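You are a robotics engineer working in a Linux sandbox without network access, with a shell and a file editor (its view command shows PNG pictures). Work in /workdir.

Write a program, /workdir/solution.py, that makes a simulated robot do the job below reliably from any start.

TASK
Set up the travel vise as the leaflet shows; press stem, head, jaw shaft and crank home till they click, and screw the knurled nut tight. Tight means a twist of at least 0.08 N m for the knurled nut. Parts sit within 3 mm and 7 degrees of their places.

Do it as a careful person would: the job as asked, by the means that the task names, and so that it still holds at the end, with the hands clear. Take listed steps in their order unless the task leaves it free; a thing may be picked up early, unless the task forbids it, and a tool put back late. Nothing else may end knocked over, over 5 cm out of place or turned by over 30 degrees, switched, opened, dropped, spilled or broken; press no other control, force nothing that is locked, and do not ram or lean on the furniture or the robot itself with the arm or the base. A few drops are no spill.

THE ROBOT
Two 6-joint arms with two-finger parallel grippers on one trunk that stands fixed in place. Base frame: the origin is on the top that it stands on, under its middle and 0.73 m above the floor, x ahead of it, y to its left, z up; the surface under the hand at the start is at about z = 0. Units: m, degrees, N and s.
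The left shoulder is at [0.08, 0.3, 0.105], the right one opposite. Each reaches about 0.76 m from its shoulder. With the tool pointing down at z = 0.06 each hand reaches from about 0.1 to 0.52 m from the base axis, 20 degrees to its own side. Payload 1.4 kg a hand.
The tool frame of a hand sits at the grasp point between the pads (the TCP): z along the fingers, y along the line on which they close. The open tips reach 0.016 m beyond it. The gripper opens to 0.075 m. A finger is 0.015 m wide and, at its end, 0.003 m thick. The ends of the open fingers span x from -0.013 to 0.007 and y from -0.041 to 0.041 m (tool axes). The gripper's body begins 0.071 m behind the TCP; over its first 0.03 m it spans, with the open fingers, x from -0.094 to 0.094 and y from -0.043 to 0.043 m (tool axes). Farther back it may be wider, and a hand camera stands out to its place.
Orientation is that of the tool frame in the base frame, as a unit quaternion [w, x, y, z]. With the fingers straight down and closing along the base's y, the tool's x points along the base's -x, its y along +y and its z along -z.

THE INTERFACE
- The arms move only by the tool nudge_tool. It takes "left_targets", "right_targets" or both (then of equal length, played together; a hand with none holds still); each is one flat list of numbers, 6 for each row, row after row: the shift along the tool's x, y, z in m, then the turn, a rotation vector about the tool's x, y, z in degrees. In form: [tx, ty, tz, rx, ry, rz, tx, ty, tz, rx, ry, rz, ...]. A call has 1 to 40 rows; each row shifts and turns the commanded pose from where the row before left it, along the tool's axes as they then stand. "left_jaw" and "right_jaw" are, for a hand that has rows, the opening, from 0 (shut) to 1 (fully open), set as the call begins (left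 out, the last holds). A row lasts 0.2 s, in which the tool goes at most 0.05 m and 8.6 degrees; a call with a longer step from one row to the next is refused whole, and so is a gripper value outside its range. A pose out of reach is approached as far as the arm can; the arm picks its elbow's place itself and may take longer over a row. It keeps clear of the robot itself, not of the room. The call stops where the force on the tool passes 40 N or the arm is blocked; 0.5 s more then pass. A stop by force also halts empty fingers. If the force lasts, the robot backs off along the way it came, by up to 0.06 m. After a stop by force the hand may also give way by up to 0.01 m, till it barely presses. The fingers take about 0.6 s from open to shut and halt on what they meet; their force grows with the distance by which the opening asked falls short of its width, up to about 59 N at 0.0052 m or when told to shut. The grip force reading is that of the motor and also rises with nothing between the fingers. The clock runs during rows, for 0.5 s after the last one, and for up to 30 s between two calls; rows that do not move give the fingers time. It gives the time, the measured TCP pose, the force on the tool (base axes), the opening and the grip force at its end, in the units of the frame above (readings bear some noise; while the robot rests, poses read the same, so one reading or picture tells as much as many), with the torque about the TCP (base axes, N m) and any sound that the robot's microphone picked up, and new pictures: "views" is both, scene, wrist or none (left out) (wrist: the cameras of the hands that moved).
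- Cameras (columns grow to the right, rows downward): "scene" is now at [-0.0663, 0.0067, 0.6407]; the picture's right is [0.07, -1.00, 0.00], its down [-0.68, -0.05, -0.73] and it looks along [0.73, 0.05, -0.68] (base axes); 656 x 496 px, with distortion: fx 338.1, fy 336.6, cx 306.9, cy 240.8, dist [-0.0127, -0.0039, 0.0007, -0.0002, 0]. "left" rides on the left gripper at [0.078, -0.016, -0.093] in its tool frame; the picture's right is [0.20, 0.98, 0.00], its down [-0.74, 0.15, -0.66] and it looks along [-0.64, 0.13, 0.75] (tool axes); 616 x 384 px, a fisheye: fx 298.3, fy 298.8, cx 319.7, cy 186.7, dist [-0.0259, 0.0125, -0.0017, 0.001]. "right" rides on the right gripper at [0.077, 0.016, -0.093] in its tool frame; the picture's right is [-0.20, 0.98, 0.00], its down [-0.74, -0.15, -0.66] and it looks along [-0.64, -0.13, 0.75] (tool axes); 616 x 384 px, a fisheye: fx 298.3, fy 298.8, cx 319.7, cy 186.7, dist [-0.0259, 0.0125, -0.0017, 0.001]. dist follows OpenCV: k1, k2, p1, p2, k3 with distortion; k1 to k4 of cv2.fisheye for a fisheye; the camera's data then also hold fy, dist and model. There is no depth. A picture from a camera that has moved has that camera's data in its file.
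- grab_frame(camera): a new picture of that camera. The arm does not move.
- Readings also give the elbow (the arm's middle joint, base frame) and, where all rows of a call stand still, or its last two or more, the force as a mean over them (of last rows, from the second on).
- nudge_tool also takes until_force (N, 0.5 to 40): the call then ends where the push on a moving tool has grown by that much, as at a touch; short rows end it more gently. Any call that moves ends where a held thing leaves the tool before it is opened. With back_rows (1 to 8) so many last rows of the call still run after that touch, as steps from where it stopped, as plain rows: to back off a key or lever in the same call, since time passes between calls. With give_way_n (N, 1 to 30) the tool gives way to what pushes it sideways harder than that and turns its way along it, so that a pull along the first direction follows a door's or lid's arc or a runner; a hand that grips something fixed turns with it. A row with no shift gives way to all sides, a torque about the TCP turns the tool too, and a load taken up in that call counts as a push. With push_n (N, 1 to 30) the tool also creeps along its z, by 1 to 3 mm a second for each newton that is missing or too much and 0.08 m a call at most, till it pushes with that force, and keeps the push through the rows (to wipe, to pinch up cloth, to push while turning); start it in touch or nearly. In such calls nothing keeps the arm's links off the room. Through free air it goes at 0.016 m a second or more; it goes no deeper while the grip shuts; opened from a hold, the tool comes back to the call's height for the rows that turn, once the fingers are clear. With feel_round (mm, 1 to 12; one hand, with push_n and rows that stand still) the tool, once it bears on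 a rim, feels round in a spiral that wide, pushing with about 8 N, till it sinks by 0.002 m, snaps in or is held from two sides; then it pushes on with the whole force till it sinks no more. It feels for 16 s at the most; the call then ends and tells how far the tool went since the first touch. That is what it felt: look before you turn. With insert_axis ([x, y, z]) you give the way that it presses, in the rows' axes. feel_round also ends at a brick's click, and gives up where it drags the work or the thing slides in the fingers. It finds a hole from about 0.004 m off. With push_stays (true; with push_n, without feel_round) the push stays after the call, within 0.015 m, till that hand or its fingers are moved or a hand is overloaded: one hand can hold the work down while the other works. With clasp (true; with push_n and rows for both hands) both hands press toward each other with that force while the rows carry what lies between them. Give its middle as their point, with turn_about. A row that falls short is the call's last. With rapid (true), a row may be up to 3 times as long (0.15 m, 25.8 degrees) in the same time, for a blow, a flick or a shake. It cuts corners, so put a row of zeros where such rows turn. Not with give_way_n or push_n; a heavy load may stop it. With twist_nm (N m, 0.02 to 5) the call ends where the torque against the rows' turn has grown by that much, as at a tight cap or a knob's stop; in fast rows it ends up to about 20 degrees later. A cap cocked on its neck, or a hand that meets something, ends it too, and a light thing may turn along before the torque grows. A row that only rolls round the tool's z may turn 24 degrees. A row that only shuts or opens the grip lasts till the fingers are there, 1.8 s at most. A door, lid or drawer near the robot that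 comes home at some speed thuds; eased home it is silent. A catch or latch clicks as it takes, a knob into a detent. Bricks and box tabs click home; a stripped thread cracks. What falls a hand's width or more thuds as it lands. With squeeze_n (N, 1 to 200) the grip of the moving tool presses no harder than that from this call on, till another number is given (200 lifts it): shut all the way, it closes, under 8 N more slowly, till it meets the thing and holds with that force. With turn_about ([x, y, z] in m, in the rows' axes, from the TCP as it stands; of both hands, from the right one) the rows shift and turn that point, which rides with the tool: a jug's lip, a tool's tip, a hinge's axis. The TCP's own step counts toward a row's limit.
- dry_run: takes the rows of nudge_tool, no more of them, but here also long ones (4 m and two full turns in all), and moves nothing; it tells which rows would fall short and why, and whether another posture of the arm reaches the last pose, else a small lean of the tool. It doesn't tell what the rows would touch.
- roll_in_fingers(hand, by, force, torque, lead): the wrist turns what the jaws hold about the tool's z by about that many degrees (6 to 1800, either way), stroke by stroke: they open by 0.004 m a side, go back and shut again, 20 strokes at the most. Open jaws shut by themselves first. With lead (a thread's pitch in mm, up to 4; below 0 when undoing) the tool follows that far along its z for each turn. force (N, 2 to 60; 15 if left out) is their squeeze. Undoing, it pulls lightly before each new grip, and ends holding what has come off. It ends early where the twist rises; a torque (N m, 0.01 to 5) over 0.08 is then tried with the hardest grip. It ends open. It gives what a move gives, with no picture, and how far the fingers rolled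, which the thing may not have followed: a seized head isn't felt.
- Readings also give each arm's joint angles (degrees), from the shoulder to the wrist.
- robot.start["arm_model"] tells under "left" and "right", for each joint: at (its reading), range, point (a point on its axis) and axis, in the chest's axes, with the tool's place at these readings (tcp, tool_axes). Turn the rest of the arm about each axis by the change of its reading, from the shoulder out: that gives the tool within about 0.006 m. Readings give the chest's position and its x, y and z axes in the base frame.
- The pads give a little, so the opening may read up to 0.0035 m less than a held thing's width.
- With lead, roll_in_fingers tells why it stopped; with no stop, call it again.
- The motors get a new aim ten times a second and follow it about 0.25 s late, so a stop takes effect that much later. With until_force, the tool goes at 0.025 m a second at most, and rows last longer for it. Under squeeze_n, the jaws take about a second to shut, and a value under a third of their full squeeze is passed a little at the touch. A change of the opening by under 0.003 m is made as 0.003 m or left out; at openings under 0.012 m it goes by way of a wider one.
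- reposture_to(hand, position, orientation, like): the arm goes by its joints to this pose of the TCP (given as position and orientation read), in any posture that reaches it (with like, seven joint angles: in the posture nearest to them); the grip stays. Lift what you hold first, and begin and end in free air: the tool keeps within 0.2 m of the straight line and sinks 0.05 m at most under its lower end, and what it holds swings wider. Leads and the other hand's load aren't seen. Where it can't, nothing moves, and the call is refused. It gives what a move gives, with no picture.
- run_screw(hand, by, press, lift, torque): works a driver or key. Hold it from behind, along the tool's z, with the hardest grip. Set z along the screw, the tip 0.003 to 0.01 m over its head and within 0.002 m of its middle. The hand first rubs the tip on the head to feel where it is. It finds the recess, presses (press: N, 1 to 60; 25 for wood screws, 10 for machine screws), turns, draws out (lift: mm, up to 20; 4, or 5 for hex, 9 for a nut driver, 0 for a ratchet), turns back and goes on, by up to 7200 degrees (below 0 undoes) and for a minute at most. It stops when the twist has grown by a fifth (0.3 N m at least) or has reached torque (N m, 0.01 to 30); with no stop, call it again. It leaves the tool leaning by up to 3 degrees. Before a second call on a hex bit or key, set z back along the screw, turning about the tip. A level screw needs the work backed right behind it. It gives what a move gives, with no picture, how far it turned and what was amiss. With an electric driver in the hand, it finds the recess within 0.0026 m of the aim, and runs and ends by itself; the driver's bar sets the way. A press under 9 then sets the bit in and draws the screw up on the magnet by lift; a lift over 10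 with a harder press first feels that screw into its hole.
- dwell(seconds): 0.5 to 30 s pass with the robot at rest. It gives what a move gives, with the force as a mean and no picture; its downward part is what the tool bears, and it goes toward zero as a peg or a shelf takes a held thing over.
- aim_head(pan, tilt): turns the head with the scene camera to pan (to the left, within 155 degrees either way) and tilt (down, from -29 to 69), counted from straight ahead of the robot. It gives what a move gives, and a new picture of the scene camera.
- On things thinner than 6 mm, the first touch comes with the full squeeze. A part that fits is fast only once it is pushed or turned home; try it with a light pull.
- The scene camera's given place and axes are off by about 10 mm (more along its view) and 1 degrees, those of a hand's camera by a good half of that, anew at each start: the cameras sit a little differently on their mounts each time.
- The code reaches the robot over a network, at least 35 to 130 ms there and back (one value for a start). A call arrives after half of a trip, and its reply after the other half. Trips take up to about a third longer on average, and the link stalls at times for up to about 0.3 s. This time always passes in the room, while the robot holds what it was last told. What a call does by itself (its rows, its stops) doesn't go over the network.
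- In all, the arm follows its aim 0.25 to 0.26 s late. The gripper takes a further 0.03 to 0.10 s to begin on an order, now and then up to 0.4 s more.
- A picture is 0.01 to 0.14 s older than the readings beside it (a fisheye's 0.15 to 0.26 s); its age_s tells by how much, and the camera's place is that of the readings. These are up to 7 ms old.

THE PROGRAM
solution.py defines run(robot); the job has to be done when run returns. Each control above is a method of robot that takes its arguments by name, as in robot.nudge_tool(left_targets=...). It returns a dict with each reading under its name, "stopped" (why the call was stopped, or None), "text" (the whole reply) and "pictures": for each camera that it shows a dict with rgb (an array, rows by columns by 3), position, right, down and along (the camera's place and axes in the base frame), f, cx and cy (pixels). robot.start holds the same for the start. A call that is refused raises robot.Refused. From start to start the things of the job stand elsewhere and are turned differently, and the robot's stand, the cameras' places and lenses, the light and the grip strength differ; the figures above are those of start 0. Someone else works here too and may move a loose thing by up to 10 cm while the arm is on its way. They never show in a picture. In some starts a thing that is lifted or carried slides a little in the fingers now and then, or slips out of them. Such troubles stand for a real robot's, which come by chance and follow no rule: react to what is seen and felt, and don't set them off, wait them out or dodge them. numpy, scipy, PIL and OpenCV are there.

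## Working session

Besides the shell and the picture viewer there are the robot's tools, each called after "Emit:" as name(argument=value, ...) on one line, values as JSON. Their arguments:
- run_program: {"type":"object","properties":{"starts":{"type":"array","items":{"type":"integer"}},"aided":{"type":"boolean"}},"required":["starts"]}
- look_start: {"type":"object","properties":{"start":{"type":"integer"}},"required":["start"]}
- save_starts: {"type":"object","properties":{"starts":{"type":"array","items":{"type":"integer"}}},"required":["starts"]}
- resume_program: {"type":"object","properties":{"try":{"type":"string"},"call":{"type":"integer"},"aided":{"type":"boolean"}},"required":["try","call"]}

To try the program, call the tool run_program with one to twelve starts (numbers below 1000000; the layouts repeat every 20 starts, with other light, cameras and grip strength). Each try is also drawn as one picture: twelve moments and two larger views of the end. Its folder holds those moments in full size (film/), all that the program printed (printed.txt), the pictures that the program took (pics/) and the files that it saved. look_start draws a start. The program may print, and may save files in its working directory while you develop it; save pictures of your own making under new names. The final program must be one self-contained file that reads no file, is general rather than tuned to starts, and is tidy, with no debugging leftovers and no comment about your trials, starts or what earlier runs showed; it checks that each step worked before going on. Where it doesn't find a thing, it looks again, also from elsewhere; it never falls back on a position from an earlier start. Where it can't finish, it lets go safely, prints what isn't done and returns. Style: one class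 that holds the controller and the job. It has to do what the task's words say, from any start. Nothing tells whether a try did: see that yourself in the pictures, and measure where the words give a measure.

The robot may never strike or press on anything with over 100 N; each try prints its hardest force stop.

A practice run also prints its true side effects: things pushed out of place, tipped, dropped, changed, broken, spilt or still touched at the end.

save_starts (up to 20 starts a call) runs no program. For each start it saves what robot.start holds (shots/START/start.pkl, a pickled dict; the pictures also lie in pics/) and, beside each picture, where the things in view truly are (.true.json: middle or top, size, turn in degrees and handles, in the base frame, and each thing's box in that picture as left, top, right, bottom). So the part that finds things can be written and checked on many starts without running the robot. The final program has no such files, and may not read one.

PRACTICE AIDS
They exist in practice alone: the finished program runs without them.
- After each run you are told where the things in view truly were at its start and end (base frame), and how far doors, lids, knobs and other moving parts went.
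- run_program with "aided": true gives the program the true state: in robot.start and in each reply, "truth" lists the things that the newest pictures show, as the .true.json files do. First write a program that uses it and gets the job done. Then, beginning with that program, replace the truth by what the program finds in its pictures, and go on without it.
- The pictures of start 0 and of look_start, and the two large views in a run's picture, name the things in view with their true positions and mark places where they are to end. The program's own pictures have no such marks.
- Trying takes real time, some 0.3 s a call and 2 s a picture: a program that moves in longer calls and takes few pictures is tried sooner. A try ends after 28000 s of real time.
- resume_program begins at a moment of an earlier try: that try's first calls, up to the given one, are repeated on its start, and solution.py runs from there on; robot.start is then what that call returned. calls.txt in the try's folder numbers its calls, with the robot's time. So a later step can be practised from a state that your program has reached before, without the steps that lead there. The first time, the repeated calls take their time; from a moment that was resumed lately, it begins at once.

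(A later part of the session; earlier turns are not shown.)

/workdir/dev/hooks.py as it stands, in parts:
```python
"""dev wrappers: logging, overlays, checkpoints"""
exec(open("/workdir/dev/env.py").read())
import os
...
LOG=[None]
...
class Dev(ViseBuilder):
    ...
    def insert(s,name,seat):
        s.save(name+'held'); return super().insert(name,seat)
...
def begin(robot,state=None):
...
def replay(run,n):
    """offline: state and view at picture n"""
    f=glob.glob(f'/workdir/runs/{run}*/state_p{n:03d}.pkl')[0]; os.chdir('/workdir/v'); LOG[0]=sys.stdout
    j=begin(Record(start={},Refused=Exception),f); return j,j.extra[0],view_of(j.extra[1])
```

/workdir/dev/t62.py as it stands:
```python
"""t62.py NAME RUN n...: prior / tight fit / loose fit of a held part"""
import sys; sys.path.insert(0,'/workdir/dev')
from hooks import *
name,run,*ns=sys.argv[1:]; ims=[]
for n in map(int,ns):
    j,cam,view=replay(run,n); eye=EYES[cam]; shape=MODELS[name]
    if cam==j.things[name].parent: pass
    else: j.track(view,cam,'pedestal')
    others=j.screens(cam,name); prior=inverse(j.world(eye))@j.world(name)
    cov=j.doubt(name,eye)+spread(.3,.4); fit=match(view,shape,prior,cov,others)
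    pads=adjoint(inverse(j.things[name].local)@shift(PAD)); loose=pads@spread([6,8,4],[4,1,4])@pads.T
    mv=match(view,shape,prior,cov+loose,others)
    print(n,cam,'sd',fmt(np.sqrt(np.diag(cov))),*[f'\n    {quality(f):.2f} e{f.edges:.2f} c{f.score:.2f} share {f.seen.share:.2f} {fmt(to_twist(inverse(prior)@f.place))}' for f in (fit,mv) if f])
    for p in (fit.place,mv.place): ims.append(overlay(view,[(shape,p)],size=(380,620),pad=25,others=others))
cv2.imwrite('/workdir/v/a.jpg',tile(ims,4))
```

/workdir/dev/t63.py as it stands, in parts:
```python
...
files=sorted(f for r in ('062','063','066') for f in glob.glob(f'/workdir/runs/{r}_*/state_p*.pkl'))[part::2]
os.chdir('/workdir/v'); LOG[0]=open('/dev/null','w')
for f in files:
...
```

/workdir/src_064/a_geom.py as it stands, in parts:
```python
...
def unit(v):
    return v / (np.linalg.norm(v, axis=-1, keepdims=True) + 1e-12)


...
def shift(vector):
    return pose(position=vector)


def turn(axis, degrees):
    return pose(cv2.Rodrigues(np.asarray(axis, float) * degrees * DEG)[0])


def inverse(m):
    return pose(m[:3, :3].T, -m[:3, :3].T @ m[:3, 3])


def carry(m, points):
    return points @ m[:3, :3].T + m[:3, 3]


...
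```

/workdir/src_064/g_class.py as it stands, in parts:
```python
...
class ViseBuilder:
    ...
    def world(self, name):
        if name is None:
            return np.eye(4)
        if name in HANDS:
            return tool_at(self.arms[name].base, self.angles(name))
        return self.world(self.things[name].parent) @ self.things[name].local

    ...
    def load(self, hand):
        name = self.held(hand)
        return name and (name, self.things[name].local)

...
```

```bash
cd /workdir && cat > dev/t64.py <<'EOF'
import sys; sys.path.insert(0,'/workdir/dev')
from hooks import *
R=sum((pickle.load(open(f'/workdir/v/t63_{k}.pkl','rb')) for k in (0,1)),[]); R.sort(key=lambda r:r['f'])
print(len(R)); print(next(r['truth'] for r in R if r['truth'] and r['name']=='stem'))
def body(n):
    C=np.eye(4)
    if n=='head': C=turn(X,90)
    if n=='shaft': C=turn(Z,180)
    if n=='crank': C=turn(Z,90)@turn(X,-90)@turn(X,-7.1)
    return inverse(C)
def tilt(n,W): return np.degrees(np.arccos(np.clip((W@body(n))[2,2],-1,1)))
for r in R:
    acc=r['ql']>max(r['qt']+.06,SURE+.04)
    if not acc: continue
    n=r['name']; t=r['truth']; m=MODELS[n].middle
    def e(W):
        if W is None or t is None: return '-'
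        return f"{np.round((carry(W,m)-t['centre'])*1000).astype(int).tolist()} t{tilt(n,W):.0f}"
    g=gap(r['prior']@shift(m),r['loose']@shift(m))
    print(r['f'][14:].replace('_start','_').replace('/state_p',' ')[:-4],n[:5],'own' if r['own'] else 'HELP',f"{r['qt']:.2f}>{r['ql']:.2f} j{g[0]*1000:.0f},{g[1]:.0f} | T {e(r['tight'])} | L {e(r['loose'])} | true t{t and t['tilt']}")
EOF
python dev/t64.py | cut -c1-170
```

```text
1947
{'name': 'square stem', 'centre': [0.486, 0.17, 0.086], 'size': [0.01, 0.01, 0.112], 'yaw': -90.0, 'tilt': 0, 'foot_top_z': [0.03, 0.142]}
062_101 653 head own 0.36>0.74 j7,3 | T [12, 0, 6] t90 | L [13, -2, 0] t90 | true t2
062_112 112 pedes own 0.47>0.67 j5,4 | T [6, -1, 6] t1 | L [6, -1, 2] t4 | true t5
062_112 157 stem HELP 0.69>0.76 j2,3 | T [3, 2, 1] t1 | L [3, 1, 0] t1 | true t2
062_112 161 stem own 0.72>0.79 j4,7 | T [5, 1, 1] t3 | L [5, 5, 0] t0 | true t4
062_112 162 stem HELP 0.73>0.79 j1,7 | T [4, 4, 1] t1 | L [4, 3, 0] t1 | true t4
062_113 176 stem own 0.72>0.84 j5,4 | T [7, -2, 2] t1 | L [8, -7, 0] t3 | true t3
062_113 181 stem HELP 0.74>0.80 j2,3 | T [3, -3, 1] t1 | L [3, -1, 1] t3 | true t5
062_113 185 stem HELP 0.71>0.79 j1,8 | T [3, -2, 1] t1 | L [3, -2, 1] t6 | true t2
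062_113 813 crank own 0.71>0.77 j3,2 | T [4, -5, 1] t97 | L [5, -7, 1] t97 | true t91
062_113 920 nut own 0.76>0.84 j1,4 | T [4, -5, 1] t1 | L [4, -6, 0] t4 | true t1
062_114 499 head own 0.32>0.80 j7,1 | T [1, 0, 8] t90 | L [1, 1, 1] t90 | true t1
062_114 702 crank HELP 0.56>0.65 j4,2 | T [0, 1, 1] t96 | L [0, 2, 0] t97 | true t90
062_114 706 crank HELP 0.57>0.65 j2,3 | T [0, 2, -1] t96 | L [0, 2, 1] t97 | true t90
062_115 063 stem own 0.69>0.76 j2,7 | T [4, -10, 6] t1 | L [6, -11, 5] t1 | true t1
062_115 144 stem own 0.75>0.82 j2,7 | T [-4, -1, 1] t2 | L [-4, 0, 2] t2 | true t0
062_115 681 crank HELP 0.33>0.71 j4,1 | T [-6, -3, 2] t96 | L [-6, 2, 2] t96 | true t90
062_116 133 stem own 0.67>0.74 j6,4 | T [5, -7, 0] t1 | L [10, -6, -2] t3 | true t1
062_117 131 pedes own 0.42>0.72 j6,2 | T [3, 2, 8] t2 | L [2, 2, 3] t1 | true t1
062_117 560 head own 0.45>0.76 j7,3 | T [5, -1, 4] t80 | L [6, -5, 0] t83 | true t7
062_117 822 crank HELP 0.31>0.61 j5,1 | T [5, -8, 2] t96 | L [4, -3, 1] t96 | true t90
062_118 365 scree own 0.50>0.82 j6,6 | T [2, 1, 5] t1 | L [3, -1, 0] t6 | true t5
062_118 750 crank HELP 0.65>0.76 j1,5 | T [5, 0, -2] t97 | L [4, 0, -3] t98 | true t93
062_119 100 stem HELP 0.74>0.83 j3,5 | T [-5, 0, 0] t1 | L [-5, 0, 1] t4 | true t1
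062_119 108 stem HELP 0.73>0.81 j2,3 | T [-3, 0, 1] t5 | L [-3, 1, 1] t5 | true t3
062_121 147 stem own 0.71>0.78 j4,6 | T [10, 2, 2] t1 | L [12, -1, 1] t6 | true t2
062_121 151 stem own 0.60>0.73 j1,5 | T [12, -1, 0] t1 | L [11, 1, 0] t4 | true t5
062_121 152 stem HELP 0.72>0.78 j3,9 | T [11, 1, -2] t4 | L [11, 0, 1] t4 | true t5
062_141 133 stem own 0.70>0.77 j1,9 | T [6, 11, 0] t0 | L [5, 11, -1] t9 | true t0
062_141 147 stem own 0.62>0.71 j6,5 | T [12, -1, 0] t1 | L [13, -6, 0] t4 | true t9
062_141 156 stem HELP 0.72>0.79 j4,6 | T [12, -4, 1] t1 | L [12, 0, -1] t6 | true t4
062_141 204 stem own 0.59>0.71 j10,9 | T [14, -9, 1] t4 | L [18, -18, 1] t4 | true t9
062_141 212 stem own 0.71>0.78 j2,3 | T [18, -13, 0] t5 | L [17, -11, 0] t3 | true t11
062_141 213 stem HELP 0.60>0.75 j10,2 | T [15, -12, 2] t5 | L [13, -3, -1] t4 | true t11
062_141 217 stem own 0.66>0.75 j6,6 | T [13, -6, 2] t2 | L [14, -7, 3] t5 | true t8
063_161 111 pedes own 0.66>0.73 j2,1 | T [10, -2, 5] t1 | L [9, -2, 6] t1 | true t1
063_161 161 stem HELP 0.61>0.68 j7,1 | T [11, 1, 1] t0 | L [10, 6, -1] t1 | true t2
063_161 170 stem HELP 0.65>0.72 j3,3 | T [11, 2, 1] t1 | L [11, 4, -2] t4 | true t2
063_161 179 stem own 0.70>0.77 j3,10 | T [13, 1, 3] t1 | L [13, 1, 1] t7 | true t2
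063_161 622 shaft HELP 0.65>0.72 j2,5 | T [15, 1, 1] t29 | L [15, 2, 1] t30 | true t90
063_161 627 shaft HELP 0.43>0.63 j1,4 | T [15, -1, 2] t29 | L [15, -1, 1] t28 | true t95
063_162 398 scree HELP 0.70>0.80 j6,3 | T [8, 2, 1] t0 | L [8, 0, -2] t3 | true t3
063_163 093 stem HELP 0.70>0.78 j7,4 | T [5, 6, 2] t1 | L [6, -1, 0] t4 | true t1
063_163 197 sleev HELP 0.65>0.75 j5,16 | T [6, 4, 1] t0 | L [7, 0, -3] t16 | true t4
063_163 714 crank HELP 0.55>0.65 j4,4 | T [6, 3, 0] t96 | L [6, 4, 0] t96 | true t90
063_164 103 stem own 0.66>0.73 j4,2 | T [7, 5, 4] t1 | L [9, 2, 3] t2 | true t1
063_164 108 stem HELP 0.69>0.76 j12,11 | T [10, 2, 2] t1 | L [12, -10, 0] t9 | true t1
063_164 111 stem own 0.71>0.84 j4,16 | T [13, -6, -1] t6 | L [12, -5, -2] t15 | true t8
063_164 463 head own 0.46>0.65 j5,2 | T [10, 1, 3] t89 | L [11, -1, 0] t90 | true t2
063_164 780 crank own 0.71>0.78 j2,1 | T [11, -1, 1] t97 | L [12, -3, 1] t97 | true t90
063_165 156 stem own 0.66>0.77 j1,9 | T [5, 1, 1] t0 | L [7, 0, 1] t1 | true t2
063_165 762 nut own 0.68>0.78 j2,4 | T [2, 0, 3] t1 | L [3, 2, 1] t3 | true t1
063_168 758 crank own 0.60>0.74 j3,7 | T [-3, 0, 4] t96 | L [-2, -3, 5] t96 | true t97
063_170 064 pedes own 0.63>0.80 j3,2 | T [12, 2, 7] t0 | L [14, 2, 6] t1 | true t1
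063_170 093 stem own 0.68>0.75 j4,10 | T [5, 9, -1] t1 | L [5, 9, -3] t10 | true t0
063_170 685 crank HELP 0.60>0.66 j4,2 | T [12, 3, 2] t96 | L [13, 4, 1] t98 | true t90
063_170 752 crank own 0.69>0.76 j4,2 | T [14, 3, 1] t98 | L [15, -1, 2] t97 | true t89
063_170 800 nut own 0.71>0.78 j0,4 | T [15, 6, 3] t1 | L [15, 6, 3] t5 | true t2
063_172 086 pedes own 0.51>0.66 j4,6 | T [5, -1, 7] t3 | L [5, -1, 3] t5 | true t5
063_172 383 head own 0.56>0.78 j5,6 | T [2, -1, 4] t79 | L [1, -2, -1] t86 | true t7
063_172 586 crank HELP 0.60>0.68 j3,1 | T [1, 1, 0] t97 | L [0, 2, 0] t97 | true t90
063_172 673 nut own 0.64>0.73 j0,8 | T [0, 2, -1] t0 | L [0, 3, 0] t7 | true t1
063_173 023 pedes own 0.45>0.75 j4,4 | T [-2, 0, 2] t1 | L [-2, 0, -1] t4 | true t5
063_173 055 stem own 0.70>0.77 j8,2 | T [1, 0, -1] t2 | L [7, 1, -3] t2 | true t1
063_173 062 stem own 0.71>0.79 j5,2 | T [11, 5, -1] t1 | L [13, 1, -2] t2 | true t2
063_173 642 crank HELP 0.33>0.74 j5,0 | T [5, -8, 1] t96 | L [4, -2, 0] t96 | true t90
063_176 095 pedes own 0.34>0.78 j14,2 | T [2, -1, 15] t1 | L [3, 0, 2] t1 | true t0
063_176 134 stem own 0.61>0.79 j7,3 | T [3, -1, 2] t1 | L [5, -7, 1] t1 | true t3
063_176 139 stem own 0.71>0.79 j3,8 | T [3, -3, 2] t1 | L [4, -6, 1] t2 | true t2
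063_176 146 stem HELP 0.68>0.81 j4,7 | T [2, -4, 0] t0 | L [2, -1, 1] t5 | true t3
063_176 152 stem HELP 0.72>0.78 j0,5 | T [2, -2, 1] t3 | L [2, -3, 1] t1 | true t2
063_178 504 head own 0.57>0.78 j5,8 | T [5, -1, 6] t80 | L [4, -3, 2] t88 | true t7
063_178 544 head own 0.32>0.73 j6,1 | T [5, -3, 4] t90 | L [5, -1, 0] t90 | true t2
063_178 631 shaft HELP 0.64>0.71 j1,5 | T [4, -1, 0] t2 | L [4, 0, 0] t3 | true t87
063_178 872 nut own 0.67>0.76 j2,6 | T [5, -1, 1] t1 | L [6, -1, 1] t6 | true t1
063_178 877 nut HELP 0.65>0.71 j1,4 | T [5, -2, 1] t1 | L [5, -2, 0] t4 | true t5
063_179 112 stem own 0.67>0.76 j2,5 | T [-3, -1, 0] t1 | L [-3, -2, -1] t4 | true t2
063_179 755 crank HELP 0.29>0.63 j6,1 | T [-2, -4, 2] t97 | L [-4, 1, 1] t97 | true t90
066_204 300 scree own 0.74>0.80 j4,4 | T [12, -3, 5] t1 | L [13, -2, 1] t4 | true t3
066_204 814 crank own 0.65>0.71 j4,2 | T [11, 0, 0] t98 | L [12, -3, 2] t97 | true t90
066_204 865 crank own 0.60>0.76 j1,8 | T [14, 0, 3] t97 | L [14, -1, 2] t97 | true t101
066_213 538 shaft HELP 0.66>0.76 j0,4 | T [0, -5, 0] t1 | L [0, -4, 0] t1 | true t88
066_215 184 sleev HELP 0.65>0.74 j3,3 | T [-6, 3, -1] t0 | L [-6, 1, -2] t3 | true t0
066_215 704 crank HELP 0.27>0.64 j4,1 | T [-5, -3, 2] t96 | L [-6, 2, 1] t97 | true t90
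066_219 089 stem own 0.48>0.74 j10,30 | T [6, -15, 47] t6 | L [6, -14, 37] t26 | true t24
066_219 097 stem own 0.61>0.69 j4,12 | T [2, -14, 40] t2 | L [2, -13, 38] t8 | true t17
066_219 1036 nut own 0.75>0.85 j4,3 | T [-5, -1, 2] t1 | L [-4, 1, 1] t4 | true t1
066_219 165 stem own 0.59>0.66 j6,16 | T [2, -12, 36] t4 | L [1, -10, 31] t12 | true t13
066_219 198 stem own 0.59>0.69 j6,12 | T [1, -12, 30] t2 | L [1, -13, 24] t11 | true t12
066_219 288 stem own 0.64>0.71 j1,5 | T [-3, -4, 1] t2 | L [-3, -4, 1] t2 | true t2
066_219 928 crank HELP 0.30>0.60 j4,2 | T [-4, -5, 0] t97 | L [-5, -1, 0] t97 | true t89
066_219 935 crank own 0.73>0.79 j5,2 | T [-6, -2, 0] t96 | L [-4, -5, 2] t96 | true t91
066_219 940 crank HELP 0.62>0.73 j2,2 | T [-5, -2, 1] t97 | L [-5, -1, 1] t97 | true t90
```

```bash
cd /workdir && cat src/b_models.py && python dev/t62.py stem 062_start141 133 147 156 204 2>&1 | tail -12
```

```text
def collar(colour):
    return turned(Z, [(0, 11), (13, 11)], colour, sides=4)


def bar(start, end, colour):
    """The arm of a collar between two points (x, y)."""
    start, end = np.array(start, float), np.array(end, float)
    side = unit(end - start)[::-1] * [4, -4]
    return solid([(*(p + k * side), z) for p in (start, end) for k in (1, -1) for z in (0, 4)], colour)


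def wire(start, end):
    return solid(np.vstack([ring(Z, p[2], 1.5, (p[0], p[1], 0), 6) for p in (start, end)]), STEEL)


def square_hole(at, normal, colour):
    return ring(Z, at, 5.3, sides=4), normal, colour


MODELS = {
    'pedestal': model([box((-30, 100), (-45, 45), (0, 8.5), DARK), turned(Z, [(8.5, 15.3), (32, 13)], DARK)],
                      [square_hole(32, Z, DARK)]),
    'stem': model([turned(Z, [(0, 3.8), (2, 5), (86, 5)], STEEL, sides=4),
                   turned(Z, [(86, 5), (94, 5)], RED, sides=4),
                   turned(Z, [(94, 5), (110, 5), (112, 3.8)], STEEL, sides=4)]),
    'sleeve': model([turned(Z, [(0, 10.1), (0.9, 11), (35.1, 11), (36, 10.1)], BRASS)],
                    [square_hole(36, Z, BRASS), square_hole(0, -Z, BRASS)]),
    'rest': model([collar(RED), bar((11, 0), (138, 0), RED), wire((135, 0, 4), (135, 0, 33.5)),
                   wire((135, 0, 33.5), (135, 11, 44)), wire((135, 0, 33.5), (135, -11, 44))],
                  [square_hole(13, Z, RED), square_hole(0, -Z, RED)]),
    'screen': model([collar(BLUE), bar((8, 4.1), (95, 46.2), BLUE), box((62, 122), (44.5, 48.1), (0, 65.2), WHITE)],
                    [square_hole(13, Z, BLUE), square_hole(0, -Z, BLUE)]),
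    'head': model([solid([(x, a * y, b * z) for x in (-19, 19) for y, z in ((11, 6.7), (6.7, 10.3))
                          for a in (1, -1) for b in (1, -1)], DARK),
                   box((-10.9, 10.9), (-10.9, 10.9), (-27.8, -10.3), DARK), turned(X, [(19, 9.7), (22, 9.7)], BRASS),
                   turned(Z, [(10.3, 2.5), (18.2, 2.5)], STEEL, sides=14)],
                  [(ring(X, -19, 5.1), -X, DARK), (ring(X, 22, 5.1), X, BRASS), square_hole(-27.8, -Z, DARK)]),
    'shaft': model([turned(X, [(-51.3, 3.8), (-48.5, 4.9), (0, 4.9)], STEEL), turned(X, [(0, 9), (6.8, 9)], STEEL),
                    turned(X, [(6.8, 7), (27.8, 7)], STEEL), turned(X, [(27.8, 9), (41.5, 9)], BRASS),
                    turned(X, [(41.5, 5.6), (54, 5), (69.7, 1.5)], DARK)]),
    'crank': model([turned(X, [(-13.8, 10), (0, 10)], BRASS), box((-5.8, 0), (-5, 5), (-37.8, -8), BRASS),
                    turned(X, [(-23.8, 6), (-5.8, 6)], BROWN, centre=(0, 0, -32))], [(ring(X, 0, 5), X, BRASS)]),
    'nut': model([turned(Z, [(0, 9), (13.7, 9)], BRASS)], [(ring(Z, 0, 3), -Z, BRASS)]),
    'holder': model([box((-23, 23), (-16, 16), (-4, -2), WHITE), box((-11, 11), (-11, 11), (-2, 16), WHITE)]),
    'cradle': model([box((-45, 43.5), (-14, 14), (-24, -21), WHITE), box((-38, -32), (-8.3, 8.3), (-21, 0), WHITE),
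                     box((32, 38), (-12.4, 12.4), (-21, 0), WHITE)]),
    'leaflet': model([solid([(x, y, z) for y in (-210, 210) for x, z in ((0, 1), (134, 265), (137, 263), (3, 0))],
                            WHITE)]),
}


def finger(side):
    """The finger on one side of the tool's y axis, with its pad at y = 0."""
    def section(z, far, inner, outer):
        return [(x, side * y, z) for x in (7.3, far) for y in (inner, outer)]
    knuckle, root = section(-9.6, -27.1, 0.9, 7.4), section(-45, -60.2, 3.4, 21.8)
    return [solid(section(16, -3.2, 0.1, 2.8) + section(11.2, -8.5, 0.1, 3.7) + knuckle, DARK),
            solid(knuckle + root, DARK), solid(root + section(-53, -76, 3.4, 25) + section(-61.2, -90, 3.4, 25), DARK)]


def open_fingers(opening):
    """A model of both fingers with only those edges that stand free against the room."""
    shape = model([solid((s.corners + side * Y * opening / 2) / MM, DARK)
                   for side in (1, -1) for s in finger(side)[:2]])
    shape.kinds[:] = 0
    shape.lengths[shape.points[:, 2] < -44.5 * MM] = 0
    return shape


def links(side):
    """The solids of an arm, for each frame of its chain."""
    return {0: [turned(Z, [(0, 48), (145, 55)], DARK, sides=8)],
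            1: [box((-38, 38), (-40, 40), (0, 300), WHITE)],
            2: [box((-95, 40), (-55, 55), (-40, 80), DARK), box((-90, -30), (-32, 32), (80, 275), WHITE)],
            3: [box((-88, 30), (-36, 36), (-32, 32), DARK), box((-88, -35), (-32, 32), (32, 104), DARK)],
            6: [box((-94, 9), (-46, 46), (-88, -61), DARK),
                turned(Z, [(-196, 32), (-88, 32)], DARK, centre=(-44, 0, 0), sides=8),
                box((58, 96), (16 * side - 18, 16 * side + 18), (-118, -75), DARK),
                box((-15, 60), (16 * side - 16, 16 * side + 16), (-125, -103), DARK)]}


FINGERS = {side: finger(side) for side in (1, -1)}
LINKS = {'left': links(-1), 'right': links(1)}
MAST = [turned(Z, [(0, 54), (42, 54)], DARK, sides=12),
        solid(np.vstack([ring(Z, 60, 36, sides=8), ring(Z, 520, 30, (-100, 0, 0), 4)]), DARK)]
MOUNTS = [box((23, 97), (y - 101, y + 101), (0, 35), DARK) for y in (300, -300)]


133 left sd [1.6, 1.6, 1.6, 1.9, 2.1, 1.0] 
    0.70 e0.69 c0.71 share 0.85 [0.1, -0.3, 0.0, 0.7, 0.3, 0.5] 
    0.77 e0.75 c0.78 share 0.83 [-8.8, -1.2, 2.1, 1.6, -9.3, -0.4]
147 left sd [0.8, 0.6, 1.1, 0.6, 0.8, 0.5] 
    0.62 e0.59 c0.65 share 0.81 [-0.3, -0.3, 0.4, 0.3, 0.2, -0.1] 
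    0.71 e0.68 c0.75 share 0.82 [4.4, -0.1, -1.3, -0.2, 10.6, 0.0]
156 right sd [0.7, 0.6, 1.0, 0.6, 0.9, 0.5] 
    0.72 e0.79 c0.65 share 0.61 [0.1, 0.7, -0.5, -0.1, -0.2, 0.3] 
    0.79 e0.89 c0.70 share 0.60 [-5.3, 1.1, -2.0, -0.8, -9.1, -1.4]
204 left sd [1.3, 0.7, 1.5, 0.7, 1.5, 0.5] 
    0.59 e0.56 c0.62 share 0.75 [-0.5, -0.7, 0.0, 0.7, 0.4, -0.3] 
    0.71 e0.69 c0.73 share 0.76 [8.0, 0.2, -3.8, -1.1, 18.0, 1.0]
```

View /workdir/v/a.jpg

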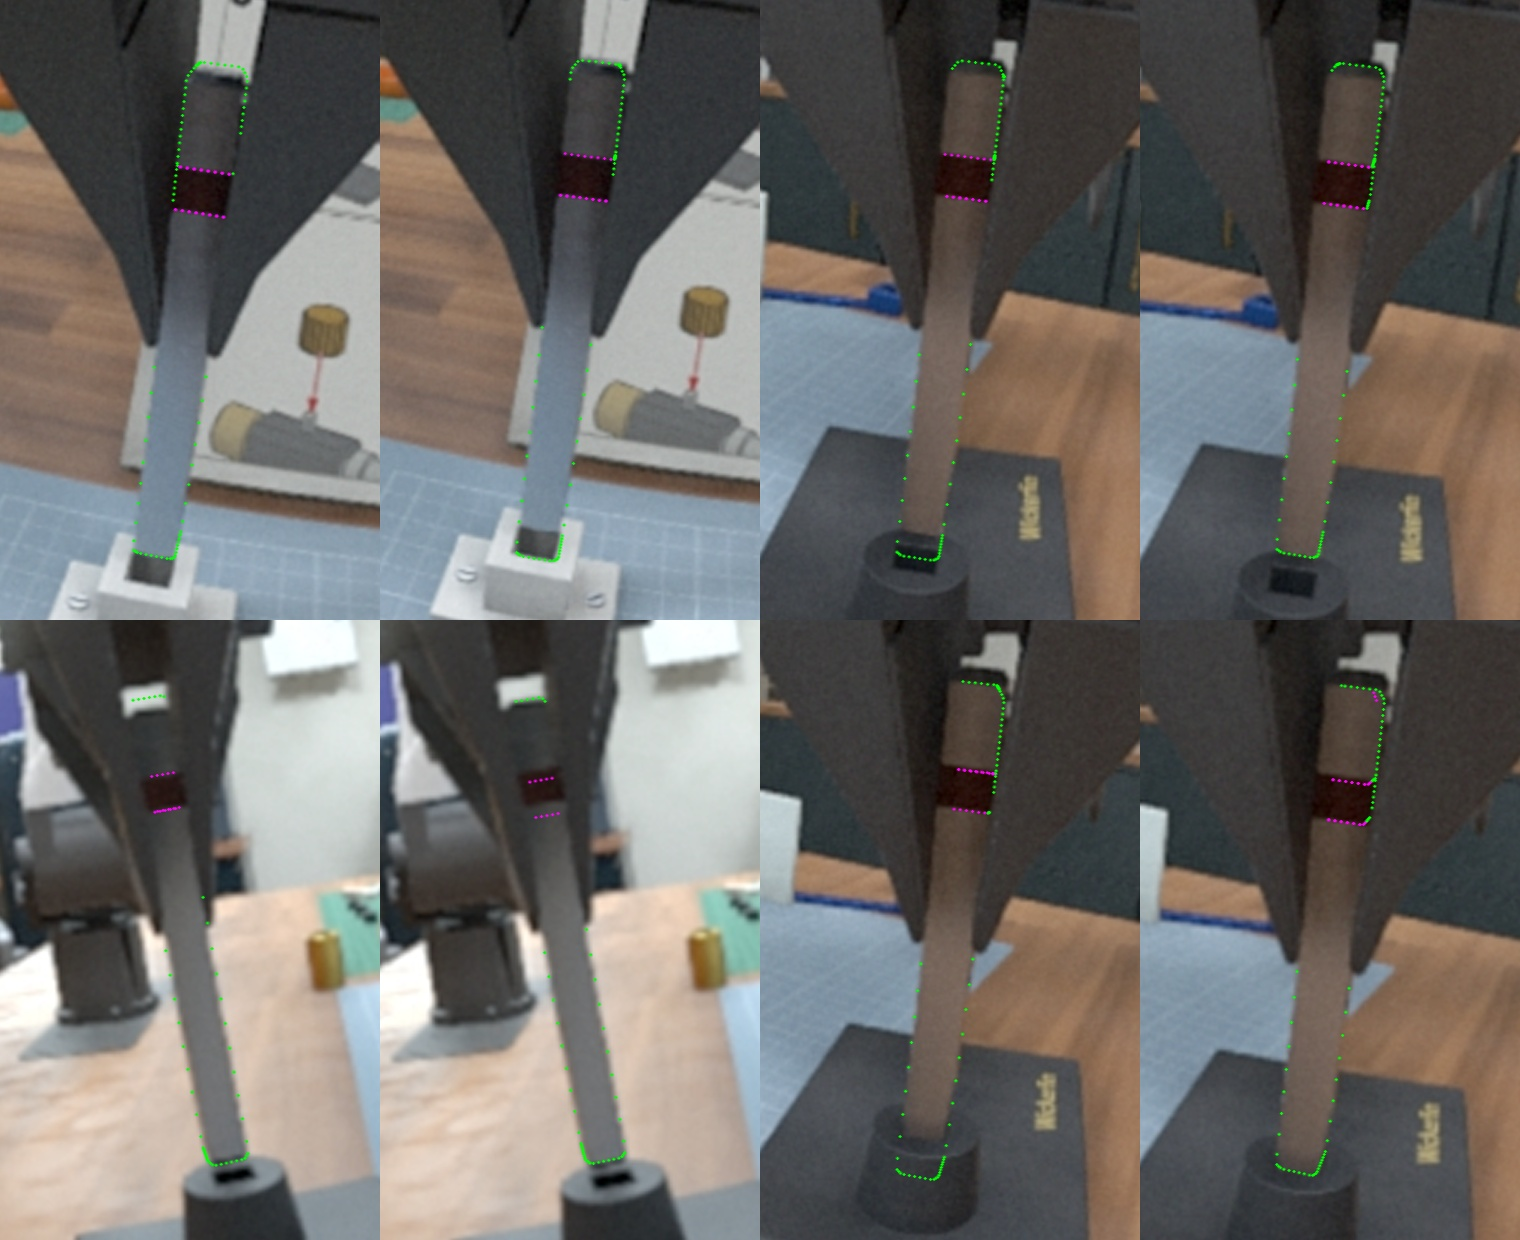

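```bash
cd /workdir && cat > dev/t65.py <<'EOF'
import sys; sys.path.insert(0,'/workdir/dev')
from hooks import *
R=sum((pickle.load(open(f'/workdir/v/t63_{k}.pkl','rb')) for k in (0,1)),[]); R.sort(key=lambda r:r['f'])
os.chdir('/workdir/v'); LOG[0]=open('/dev/null','w')
def tilt(W): return np.degrees(np.arccos(np.clip(W[2,2],-1,1)))
last=None
for r in R:
    if r['name']!='stem': continue
    run=r['f'][14:].split('/')[0]
    if run!=last: print('\n'+run.replace('_start','_'),end=' '); last=run; lastang=None
    j=begin(Record(start={},Refused=Exception),r['f']); cam=j.extra[0]
    acc=r['ql']>max(r['qt']+.06,SURE+.04); W=r['loose'] if acc else r['tight']
    s=f"{tilt(W):.0f}/{r['truth'] and r['truth']['tilt']}"+('*' if acc else '')
    if not r['own']:
        sight=unit(j.world('stem')[:3,3]-j.world(EYES[cam])[:3,3]); y=r['tool'][:3,1]
        ang=np.degrees(np.arccos(abs(unit(sight[:2])@unit(y[:2]))))
        if lastang is None or abs(ang-lastang)>8: s=f"[{ang:.0f}° fing {np.degrees(np.arccos(-r['tool'][2,2])):.0f}]h"+s
        else: s='h'+s
        lastang=ang
    print(s,end=' ')
EOF
python dev/t65.py; grep -n "STEEPEST\|def steep" -A3 src/f_grips.py | head -40; sed -n 1,146p src/f_grips.py
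```

```text
062_100 1/0 1/0 [84° fing 29]h1/0 0/2 h0/2 0/2 
062_101 1/1 91/89 90/87 87/90 90/92 89/89 1/1 [43° fing 70]h1/1 1/2 h1/2 3/4 0/2 h1/2 0/1 h1/1 1/2 1/0 
062_112 2/1 2/3 [64° fing 32]h1/3 1/2 h1/2* 0/4* h1/4* 1/5 h2/5 0/4 1/0 
062_113 4/0 0/2 [81° fing 31]h1/2 0/3 h1/3 0/3 h1/3 2/1 3/3* h3/3 1/5 h3/5* 1/2 h6/2* 7/4 h6/4 0/3 
062_114 2/0 1/2 [81° fing 31]h1/2 0/2 h0/2 0/2 5/1 
062_115 2/1 1/1* [81° fing 28]h4/1 1/2 h0/2 2/1 2/0* 
062_116 3/1* 1/3 [63° fing 33]h2/3 1/3 h1/3 0/3 
062_117 2/1 0/1 [82° fing 31]h0/1 1/1 h1/1 1/1 
062_118 2/0 2/1 [69° fing 31]h2/1 1/1 h2/1 1/1 
062_119 1/1 0/1 [78° fing 30]h4/1* 6/3 h5/3* 1/2 h1/2 1/1 
062_121 1/1 1/2 [78° fing 29]h1/2 6/2* h6/2 4/5* h4/5* 1/1 h1/1 1/1 
062_141 9/0* 1/8 [87° fing 38]h1/8 4/9* h4/9 1/4 h1/4 0/4 h6/4* 8/6 4/9* h3/9 3/11* h4/11* 5/8* h5/8 1/3 h1/3 1/2 1/0 
063_161 3/1 0/2 [86° fing 31]h1/2 0/2 h1/2* 1/2 h0/2 2/2 h4/2* 7/2* 
063_162 0/1 90/89 90/88 92/91 0/1 [43° fing 71]h1/1 1/2 h0/2 1/2 0/0 
063_163 0/0 1/1 [86° fing 29]h4/1* 2/3 h1/3 1/3 h1/3 1/3 h0/3 0/3 4/0 
063_164 1/1 2/1* [86° fing 29]h3/1 0/1 h9/1* 15/8* h15/8 0/6 h0/6 3/8 3/0 
063_165 2/1 0/2 [86° fing 31]h3/2 0/2 h0/2 0/2 h0/2 1/2* 
063_168 3/1 0/2 [81° fing 30]h2/2 0/2 h2/2 0/2 
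063_170 10/0* 1/9 6/9 [67° fing 38]h10/9 4/2 h3/2 0/2 h1/2 1/2 
063_172 2/1 0/2 [27° fing 30]h2/2 0/2 h2/2 0/2 
063_173 2/1* 2/2* [85° fing 32]h1/2 1/3 h0/3 0/3 h0/3 2/5 4/1 
063_176 5/1 1/3* [81° fing 33]h3/3 2/2* h1/2 1/3 h5/3* 4/2 h1/2* 1/0 
063_178 2/0 1/2 [3° fing 31]h2/2 0/2 h1/2 0/2 
063_179 2/0 1/1 [80° fing 31]h2/1 1/2 h1/2 4/2* 4/0 
066_204 2/1 0/1 [85° fing 31]h1/1 0/0 h1/0 0/1 
066_213 1/1 0/1 [83° fing 29]h0/1 0/1 h0/1 0/1 
066_215 2/0 1/1 [82° fing 29]h3/1 0/3 h1/3 0/3 3/1 
066_219 1/1 26/24* [79° fing 34]h27/24 8/17* h13/17 2/15 h1/15 2/15 h2/15 12/13* 1/11 h1/11 2/11 h1/11 1/12 h1/12 11/12* h11/12 90/90 1/0 h1/0 1/1 h1/1 2/2* 1/1 h1/1 0/1 h0/1 0/1 h1/1 0/2 3/0 6:STEEPEST = {'stem': 35, 'sleeve': 48, 'nut': 23}
7-HANDLES = {'pedestal': [(0, 0, 20)], 'rest': [(0, 0, 7), (45, 0, 2), (100, 0, 2)],
8-           'screen': [(0, 0, 7), (45, 22, 2), (92, 46, 50)], 'shaft': [(17, 0, 0), (-25, 0, 0), (48, 0, 0)],
9-           'stem': [(0, 0, 56), (0, 0, 20), (0, 0, 92)]}
--
98:def steep(name, poses):
99-    """Whether grips come from above enough to press a part home or to turn it."""
100:    return poses[..., 2, 2] < -np.cos(STEEPEST[name] * DEG)
101-
102-
103-def around(axis, first, angles):
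# ---------------------------------------------------------------- grips and fits

PAD = np.array([0, 0, 9]) * MM
WIDEST = 0.075
LEANS = {'crank': 40, 'nut': 30, 'rest': 20, 'screen': 20, 'sleeve': 20, 'head': 10}
STEEPEST = {'stem': 35, 'sleeve': 48, 'nut': 23}
HANDLES = {'pedestal': [(0, 0, 20)], 'rest': [(0, 0, 7), (45, 0, 2), (100, 0, 2)],
           'screen': [(0, 0, 7), (45, 22, 2), (92, 46, 50)], 'shaft': [(17, 0, 0), (-25, 0, 0), (48, 0, 0)],
           'stem': [(0, 0, 56), (0, 0, 20), (0, 0, 92)]}
WEIGHTS = {'pedestal': 7.5, 'stem': 0.8, 'sleeve': 0.8, 'shaft': 0.8}


def balls(solids, slacks):
    """Balls (centre, radius) that cover the solids and stand out from each by its slack (mm) at most."""
    found = []
    for s, slack in zip(solids, np.broadcast_to(slacks, len(solids)) * MM):
        low, high = s.corners.min(0), s.corners.max(0)
        step = max(slack, (np.prod(high - low) / 2500) ** (1 / 3))
        ticks = [np.linspace(a, b, int((b - a) / step) + 3) for a, b in zip(low, high)]
        grid = np.array(list(itertools.product(*ticks)))
        points = np.vstack([grid[depth_in([s], grid) > -1e-6], s.corners])
        radii = depth_in([s], points) + slack
        covers = cdist(points, points) <= radii[:, None]
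        bare = np.ones(len(points), bool)
        while bare.any():
            best = np.argmax(covers[:, bare].sum(1))
            found.append(np.r_[points[best], radii[best]])
            bare &= ~covers[best]
    return np.array(found)


FINGER_BALLS = balls(FINGERS[1], [2, 5, 8])
LINK_BALLS = {hand: {k: balls(solids, 9 if k == 6 else 16) for k, solids in LINKS[hand].items()} for hand in LINKS}
HULLS = {name: MODELS[name].corners[ConvexHull(MODELS[name].corners).vertices] for name in LOOKS}
LOAD_BALLS = {name: balls(MODELS[name].solids, 7 if name == 'pedestal' else 3) for name in LOOKS}


def hand_balls(hand, opening):
    finger_balls = FINGER_BALLS + [0, opening / 2, 0, 0]
    return np.vstack([LINK_BALLS[hand][6], finger_balls, finger_balls * [1, -1, 1, 1]])


def distance_to(solids, place, spheres, reach=0.06):
    """The least distance between solids and each of a stack of sets of balls, up to a reach."""
    centres, radii = carry(inverse(place), spheres[..., :3]), spheres[..., 3]
    least = np.full(radii.shape, reach)
    for s in solids:
        outside = np.maximum(s.corners.min(0) - centres, centres - s.corners.max(0))
        near = outside.max(-1) < radii + reach
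        apart = np.maximum(np.linalg.norm(np.maximum(outside[near], 0), axis=1) - 1e-9, -depth_in([s], centres[near]))
        least[near] = np.minimum(least[near], apart - radii[near])
    return least.min(-1)


def grips(name, *pinches):
    """The tool's poses in a part's frame for pinches: a point, the directions across, the width, a cost, and how far
    the pads stay short of the point (all in mm)."""
    found = []
    face = np.array([(x, 0, z) for z in np.arange(-10, 16.5, 2) for x in np.linspace(7, max(0.88 * z - 18.4, -28), 9)])
    face[:, 0] = np.minimum(face[:, 0], 7) * MM
    face[:, 2] *= MM
    for point, directions, width, cost, shallow in pinches:
        for across, sign, angle in itertools.product(directions, (1, -1), range(0, 360, 10)):
            start = Rotation.align_vectors([sign * across, Z if abs(across[2]) < 0.9 else X], [Y, Z], [1e3, 1])[0]
            tool = pose(start.as_matrix(), np.array(point) * MM) @ turn(Y, angle) @ shift(-PAD - shallow * MM * Z)
            pads = carry(tool, np.vstack([face + k * Y * width * MM / 2 for k in (1, -1)]))
            found.append((tool, width * MM, cost, depth_in(MODELS[name].solids, pads).max() < 0.6 * MM))
    poses, widths, costs, fitting = map(np.array, zip(*found))
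    return Record(poses=poses[fitting], widths=widths[fitting], costs=costs[fitting])


def loose_grips(name, world):
    """Pinches from all sides on a part as it lies. They need not fit its faces, and one finger may come to it first."""
    shape, found = MODELS[name], []
    handles = np.array(HANDLES.get(name, [shape.middle / MM])) * MM
    attitudes = range(0, 360, 15), range(110, 251, 10), (0, -12, 12)
    for k, yaw, lean, tilt in itertools.product(range(len(handles)), *attitudes):
        point = carry(world, handles[k])
        tool = shift(point) @ turn(Z, yaw + heading(world)) @ turn(Y, lean) @ turn(X, tilt) @ shift(-PAD)
        points = carry(inverse(tool) @ world, shape.points)
        across = points[(np.abs(points[:, 0] + 0.01) < 0.022) & (points[:, 2] < 0.02), 1]
        for aside in (0, -0.01, 0.01) if len(across) else ():
            width, grip = np.ptp(across) + 2 * abs(aside), tool @ shift(((across.min() + across.max()) / 2 + aside) * Y)
            tips = np.array(list(itertools.product((-0.004, 0.007), (-width / 2 - 0.008, width / 2 + 0.008), [0.016])))
            grip[2, 3] += max(min(3 * MM, 0.6 * point[2]) - carry(grip, tips)[:, 2].min(), 0)
            if width < WIDEST - 0.012 and carry(grip, tips)[:, 2].reshape(2, 2).min(0).max() < 1.6 * point[2]:
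                found.append((inverse(world) @ grip, width, abs(tilt) / 8 + width / 0.02 + (k > 0), handles[k]))
    poses, widths, costs, handles = map(np.array, zip(*found or [(np.eye(4), 0, np.inf, 0 * X)]))
    return Record(poses=poses, widths=widths, costs=costs, handles=handles)


def overturned(name, ups):
    """By how many degrees a part with these of its directions up is turned from the ways in which it is laid out."""
    usual = np.array([stance.pose[2, :3] for stance in LOOKS[name].stances])
    return np.arccos(np.clip(ups @ usual.T, -1, 1)).min(-1) / DEG


def steep(name, poses):
    """Whether grips come from above enough to press a part home or to turn it."""
    return poses[..., 2, 2] < -np.cos(STEEPEST[name] * DEG)


def around(axis, first, angles):
    return [turn(axis, angle)[:3, :3] @ first for angle in angles]


LEVEL = around(Z, X, range(0, 180, 15))
GRIPS = {
    'pedestal': grips('pedestal', ((0, 0, 19), (X,), 30, 0, 0), ((0, 0, 19), around(Z, X, (-10, 10)), 30, 0.5, 0)),
    'stem': grips('stem', ((0, 0, 68), (X, Y), 10, 0, 0), ((0, 0, 98), (X, Y), 10, 0.5, 0),
                  *(((k, 0, z), (Y,), 10, 1.5, 0) for k in (5, 6.5) for z in (68, 98))),
    'sleeve': grips('sleeve', ((0, 0, 22), LEVEL, 22, 0, 0), ((2, 0, 22), (Y,), 22, 1, 0)),
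    'rest': grips('rest', ((0, 0, 10.5), (Y,), 22, 0, 0), ((0, 0, 14), (X,), 22, 2, 0)),
    'screen': grips('screen', ((0, 0, 10.5), (Y,), 22, 0, 0), ((0, 0, 14), (X,), 22, 2, 0),
                    ((85, 46.3, 52), (Y,), 3.6, 2, 0)),
    'head': grips('head', ((0, 0, -1), (Y,), 22, 0, 1.5), ((1.5, 0, 0), (X,), 41, 0.5, 1.5)),
    'shaft': grips('shaft', *(((17, 0, 0) + 3.5 * up, (np.cross(up, X),), 14, 0, 0)
                              for up in around(X, Z, range(-30, 31, 15))), ((34.6, 0, 0), (Y,), 18, 0.5, 0)),
    'crank': grips('crank', ((-8, 0, 0), (Y,), 20, 0, 2.5), ((-6.9, 0, 0), (X,), 13.8, 1, 2.5),
                   *(((-6.5, 1.3 * k, -13.9), (unit(Z - 0.125 * k * Y),), 47.8, 1, 2.5) for k in (1, -1))),
    'nut': grips('nut', ((0, 0, 11), LEVEL, 18, 0, 0), ((3, 0, 7), (Y,), 18, 2, 0), ((0, 0, 1.5), (Y,), 18, 2, 0),
                 ((0, 0, 12.5), (Y,), 18, 2, 0)),
}


def fit_on(parent, seat, way, travel, mouth, clicks=False, turns=1):
    """Where (mm) a part sits on another, the way and the travel by which it gets there, the point of it that meets
    the other first, whether it clicks, and in how many turns about its way it may sit."""
    return Record(parent=parent, seats=[shift(np.array(seat) * MM) @ turn(way, k * 360 / turns) for k in range(turns)],
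                  way=way, travel=travel * MM, mouth=np.array(mouth) * MM, clicks=clicks)


FITS = {
    'stem': fit_on('pedestal', (0, 0, 10), -Z, 22, (0, 0, 0), True, 4),
    'sleeve': fit_on('pedestal', (0, 0, 32), -Z, 90, (0, 0, 0), False, 4),
    'rest': fit_on('pedestal', (0, 0, 68.5), -Z, 53.5, (0, 0, 0)),
    'screen': fit_on('pedestal', (0, 0, 82), -Z, 40, (0, 0, 0)),
    'head': fit_on('pedestal', (0, 0, 134), -Z, 15.8, (0, 0, -27.8), True),
    'shaft': fit_on('head', (22, 0, 0), -X, 51.3, (-51.3, 0, 0), True, 24),
    'crank': fit_on('head', (-21, 0, 0), X, 8.3, (0, 0, 0), True),
    'nut': fit_on('head', (0, 0, 10.3), -Z, 7.9, (0, 0, 0), False, 12),
}
BRACING = {'shaft': Record(hand='left', part='head', width=22, lean=15),
           'crank': Record(hand='right', part='shaft', width=18, lean=55)}
STROKE, SHORTEST_STROKE, TIGHT = 140, 60, 0.08
```

```bash
cd /workdir && cat > dev/t66.py <<'EOF'
import sys; sys.path.insert(0,'/workdir/dev')
from hooks import *
R=sum((pickle.load(open(f'/workdir/v/t63_{k}.pkl','rb')) for k in (0,1)),[]); R.sort(key=lambda r:r['f'])
os.chdir('/workdir/v'); LOG[0]=open('/dev/null','w')
seen=set()
for r in R:
    key=(r['f'].split('/')[3],r['name'])
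    if r['own'] or key in seen or r['name'] in BRACING: continue
    seen.add(key)
    j=begin(Record(start={},Refused=Exception),r['f']); cam=j.extra[0]; n=r['name']
    mouth=carry(j.world(n),FITS[n].mouth)
    own=mouth-j.world(EYES[r['hand']])[:3,3]; hl=mouth-j.world(EYES[cam])[:3,3]; y=r['tool'][:3,1]
    az=lambda v: np.degrees(np.arctan2(v[1],v[0])); el=lambda v: np.degrees(np.arcsin(unit(v)[2]))
    print(n[:5],key[0][-3:],r['hand'][0],f"own az {az(own):.0f} el {el(own):.0f} | helper az {az(hl):.0f} el {el(hl):.0f} | pad az {az(y)%180:.0f} | between {np.degrees(np.arccos(unit(own)@unit(hl))):.0f}")
EOF
python dev/t66.py | sort | awk '{c[$1]++; if ($1=="stem" || c[$1]<=6) print}'
```

```text
head 112 r own az 95 el -33 | helper az -96 el -23 | pad az 13 | between 124
head 114 r own az 98 el -45 | helper az -118 el -6 | pad az 15 | between 120
head 115 r own az 89 el -47 | helper az -79 el -16 | pad az 9 | between 117
head 119 r own az 93 el -39 | helper az -119 el -5 | pad az 14 | between 127
head 163 r own az 98 el -33 | helper az -96 el -22 | pad az 14 | between 124
head 178 r own az 99 el -33 | helper az -118 el -6 | pad az 15 | between 127
nut 178 r own az 57 el -32 | helper az -96 el -25 | pad az 152 | between 117
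nut 219 r own az 51 el -38 | helper az -98 el -23 | pad az 150 | between 112
rest 101 r own az 95 el -37 | helper az -79 el -15 | pad az 14 | between 128
rest 113 r own az 94 el -36 | helper az -79 el -13 | pad az 12 | between 131
rest 114 r own az 96 el -39 | helper az -118 el -5 | pad az 14 | between 126
rest 115 r own az -0 el -43 | helper az -84 el -2 | pad az 100 | between 84
rest 118 r own az 98 el -46 | helper az -117 el 2 | pad az 15 | between 127
rest 162 r own az 96 el -37 | helper az -94 el -5 | pad az 15 | between 137
scree 100 r own az 99 el -38 | helper az -80 el -24 | pad az 15 | between 118
scree 101 r own az 6 el -37 | helper az -80 el -14 | pad az 104 | between 78
scree 112 r own az 94 el -36 | helper az -80 el -24 | pad az 14 | between 120
scree 113 r own az 95 el -36 | helper az -78 el -12 | pad az 13 | between 132
scree 114 r own az 98 el -38 | helper az -118 el -4 | pad az 15 | between 127
scree 115 r own az 90 el -32 | helper az -80 el -25 | pad az 9 | between 122
sleev 113 r own az 48 el -40 | helper az -94 el -20 | pad az 147 | between 110
sleev 117 r own az -11 el -40 | helper az -80 el -24 | pad az 88 | between 59
sleev 118 r own az 38 el -41 | helper az -94 el -23 | pad az 134 | between 103
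sleev 163 r own az 97 el -28 | helper az -80 el -23 | pad az 13 | between 129
sleev 168 r own az 49 el -40 | helper az -80 el -25 | pad az 149 | between 99
sleev 172 r own az 18 el -40 | helper az -97 el -23 | pad az 119 | between 92
stem 100 l own az -64 el -46 | helper az 98 el -48 | pad az 14 | between 84
stem 101 r own az 116 el -69 | helper az -122 el -26 | pad az 15 | between 76
stem 112 r own az 94 el -43 | helper az -102 el -27 | pad az 14 | between 108
stem 113 l own az -69 el -45 | helper az 95 el -29 | pad az 13 | between 105
stem 114 l own az -70 el -44 | helper az 95 el -29 | pad az 15 | between 106
stem 115 l own az -65 el -45 | helper az 96 el -27 | pad az 15 | between 106
stem 116 l own az -70 el -40 | helper az 75 el -55 | pad az 13 | between 81
stem 117 l own az -72 el -42 | helper az 95 el -28 | pad az 13 | between 109
stem 118 r own az 99 el -43 | helper az -97 el -31 | pad az 14 | between 105
stem 119 l own az -72 el -45 | helper az 94 el -19 | pad az 15 | between 115
stem 121 l own az -70 el -45 | helper az 92 el -20 | pad az 14 | between 114
stem 141 l own az -73 el -38 | helper az 99 el -21 | pad az 12 | between 120
stem 161 l own az -67 el -44 | helper az 100 el -50 | pad az 14 | between 85
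stem 162 r own az 118 el -69 | helper az -123 el -25 | pad az 14 | between 76
stem 163 l own az -70 el -47 | helper az 100 el -10 | pad az 13 | between 122
stem 164 l own az -71 el -45 | helper az 98 el -11 | pad az 12 | between 123
stem 165 l own az -65 el -43 | helper az 100 el -11 | pad az 14 | between 124
stem 168 l own az -67 el -44 | helper az 95 el -28 | pad az 14 | between 106
stem 170 l own az -73 el -39 | helper az 76 el -54 | pad az 9 | between 83
stem 172 r own az 4 el -44 | helper az -103 el -27 | pad az 104 | between 82
stem 173 l own az -70 el -40 | helper az 97 el -29 | pad az 11 | between 110
stem 176 l own az -70 el -41 | helper az 93 el -30 | pad az 12 | between 107
stem 178 r own az 7 el -41 | helper az -80 el -24 | pad az 104 | between 72
stem 179 l own az -69 el -42 | helper az 94 el -28 | pad az 14 | between 109
stem 204 l own az -71 el -41 | helper az 99 el -10 | pad az 14 | between 128
stem 213 l own az -73 el -45 | helper az 94 el -20 | pad az 11 | between 114
stem 215 l own az -68 el -44 | helper az 96 el -27 | pad az 14 | between 108
stem 219 l own az -66 el -49 | helper az 94 el -19 | pad az 15 | between 111
```

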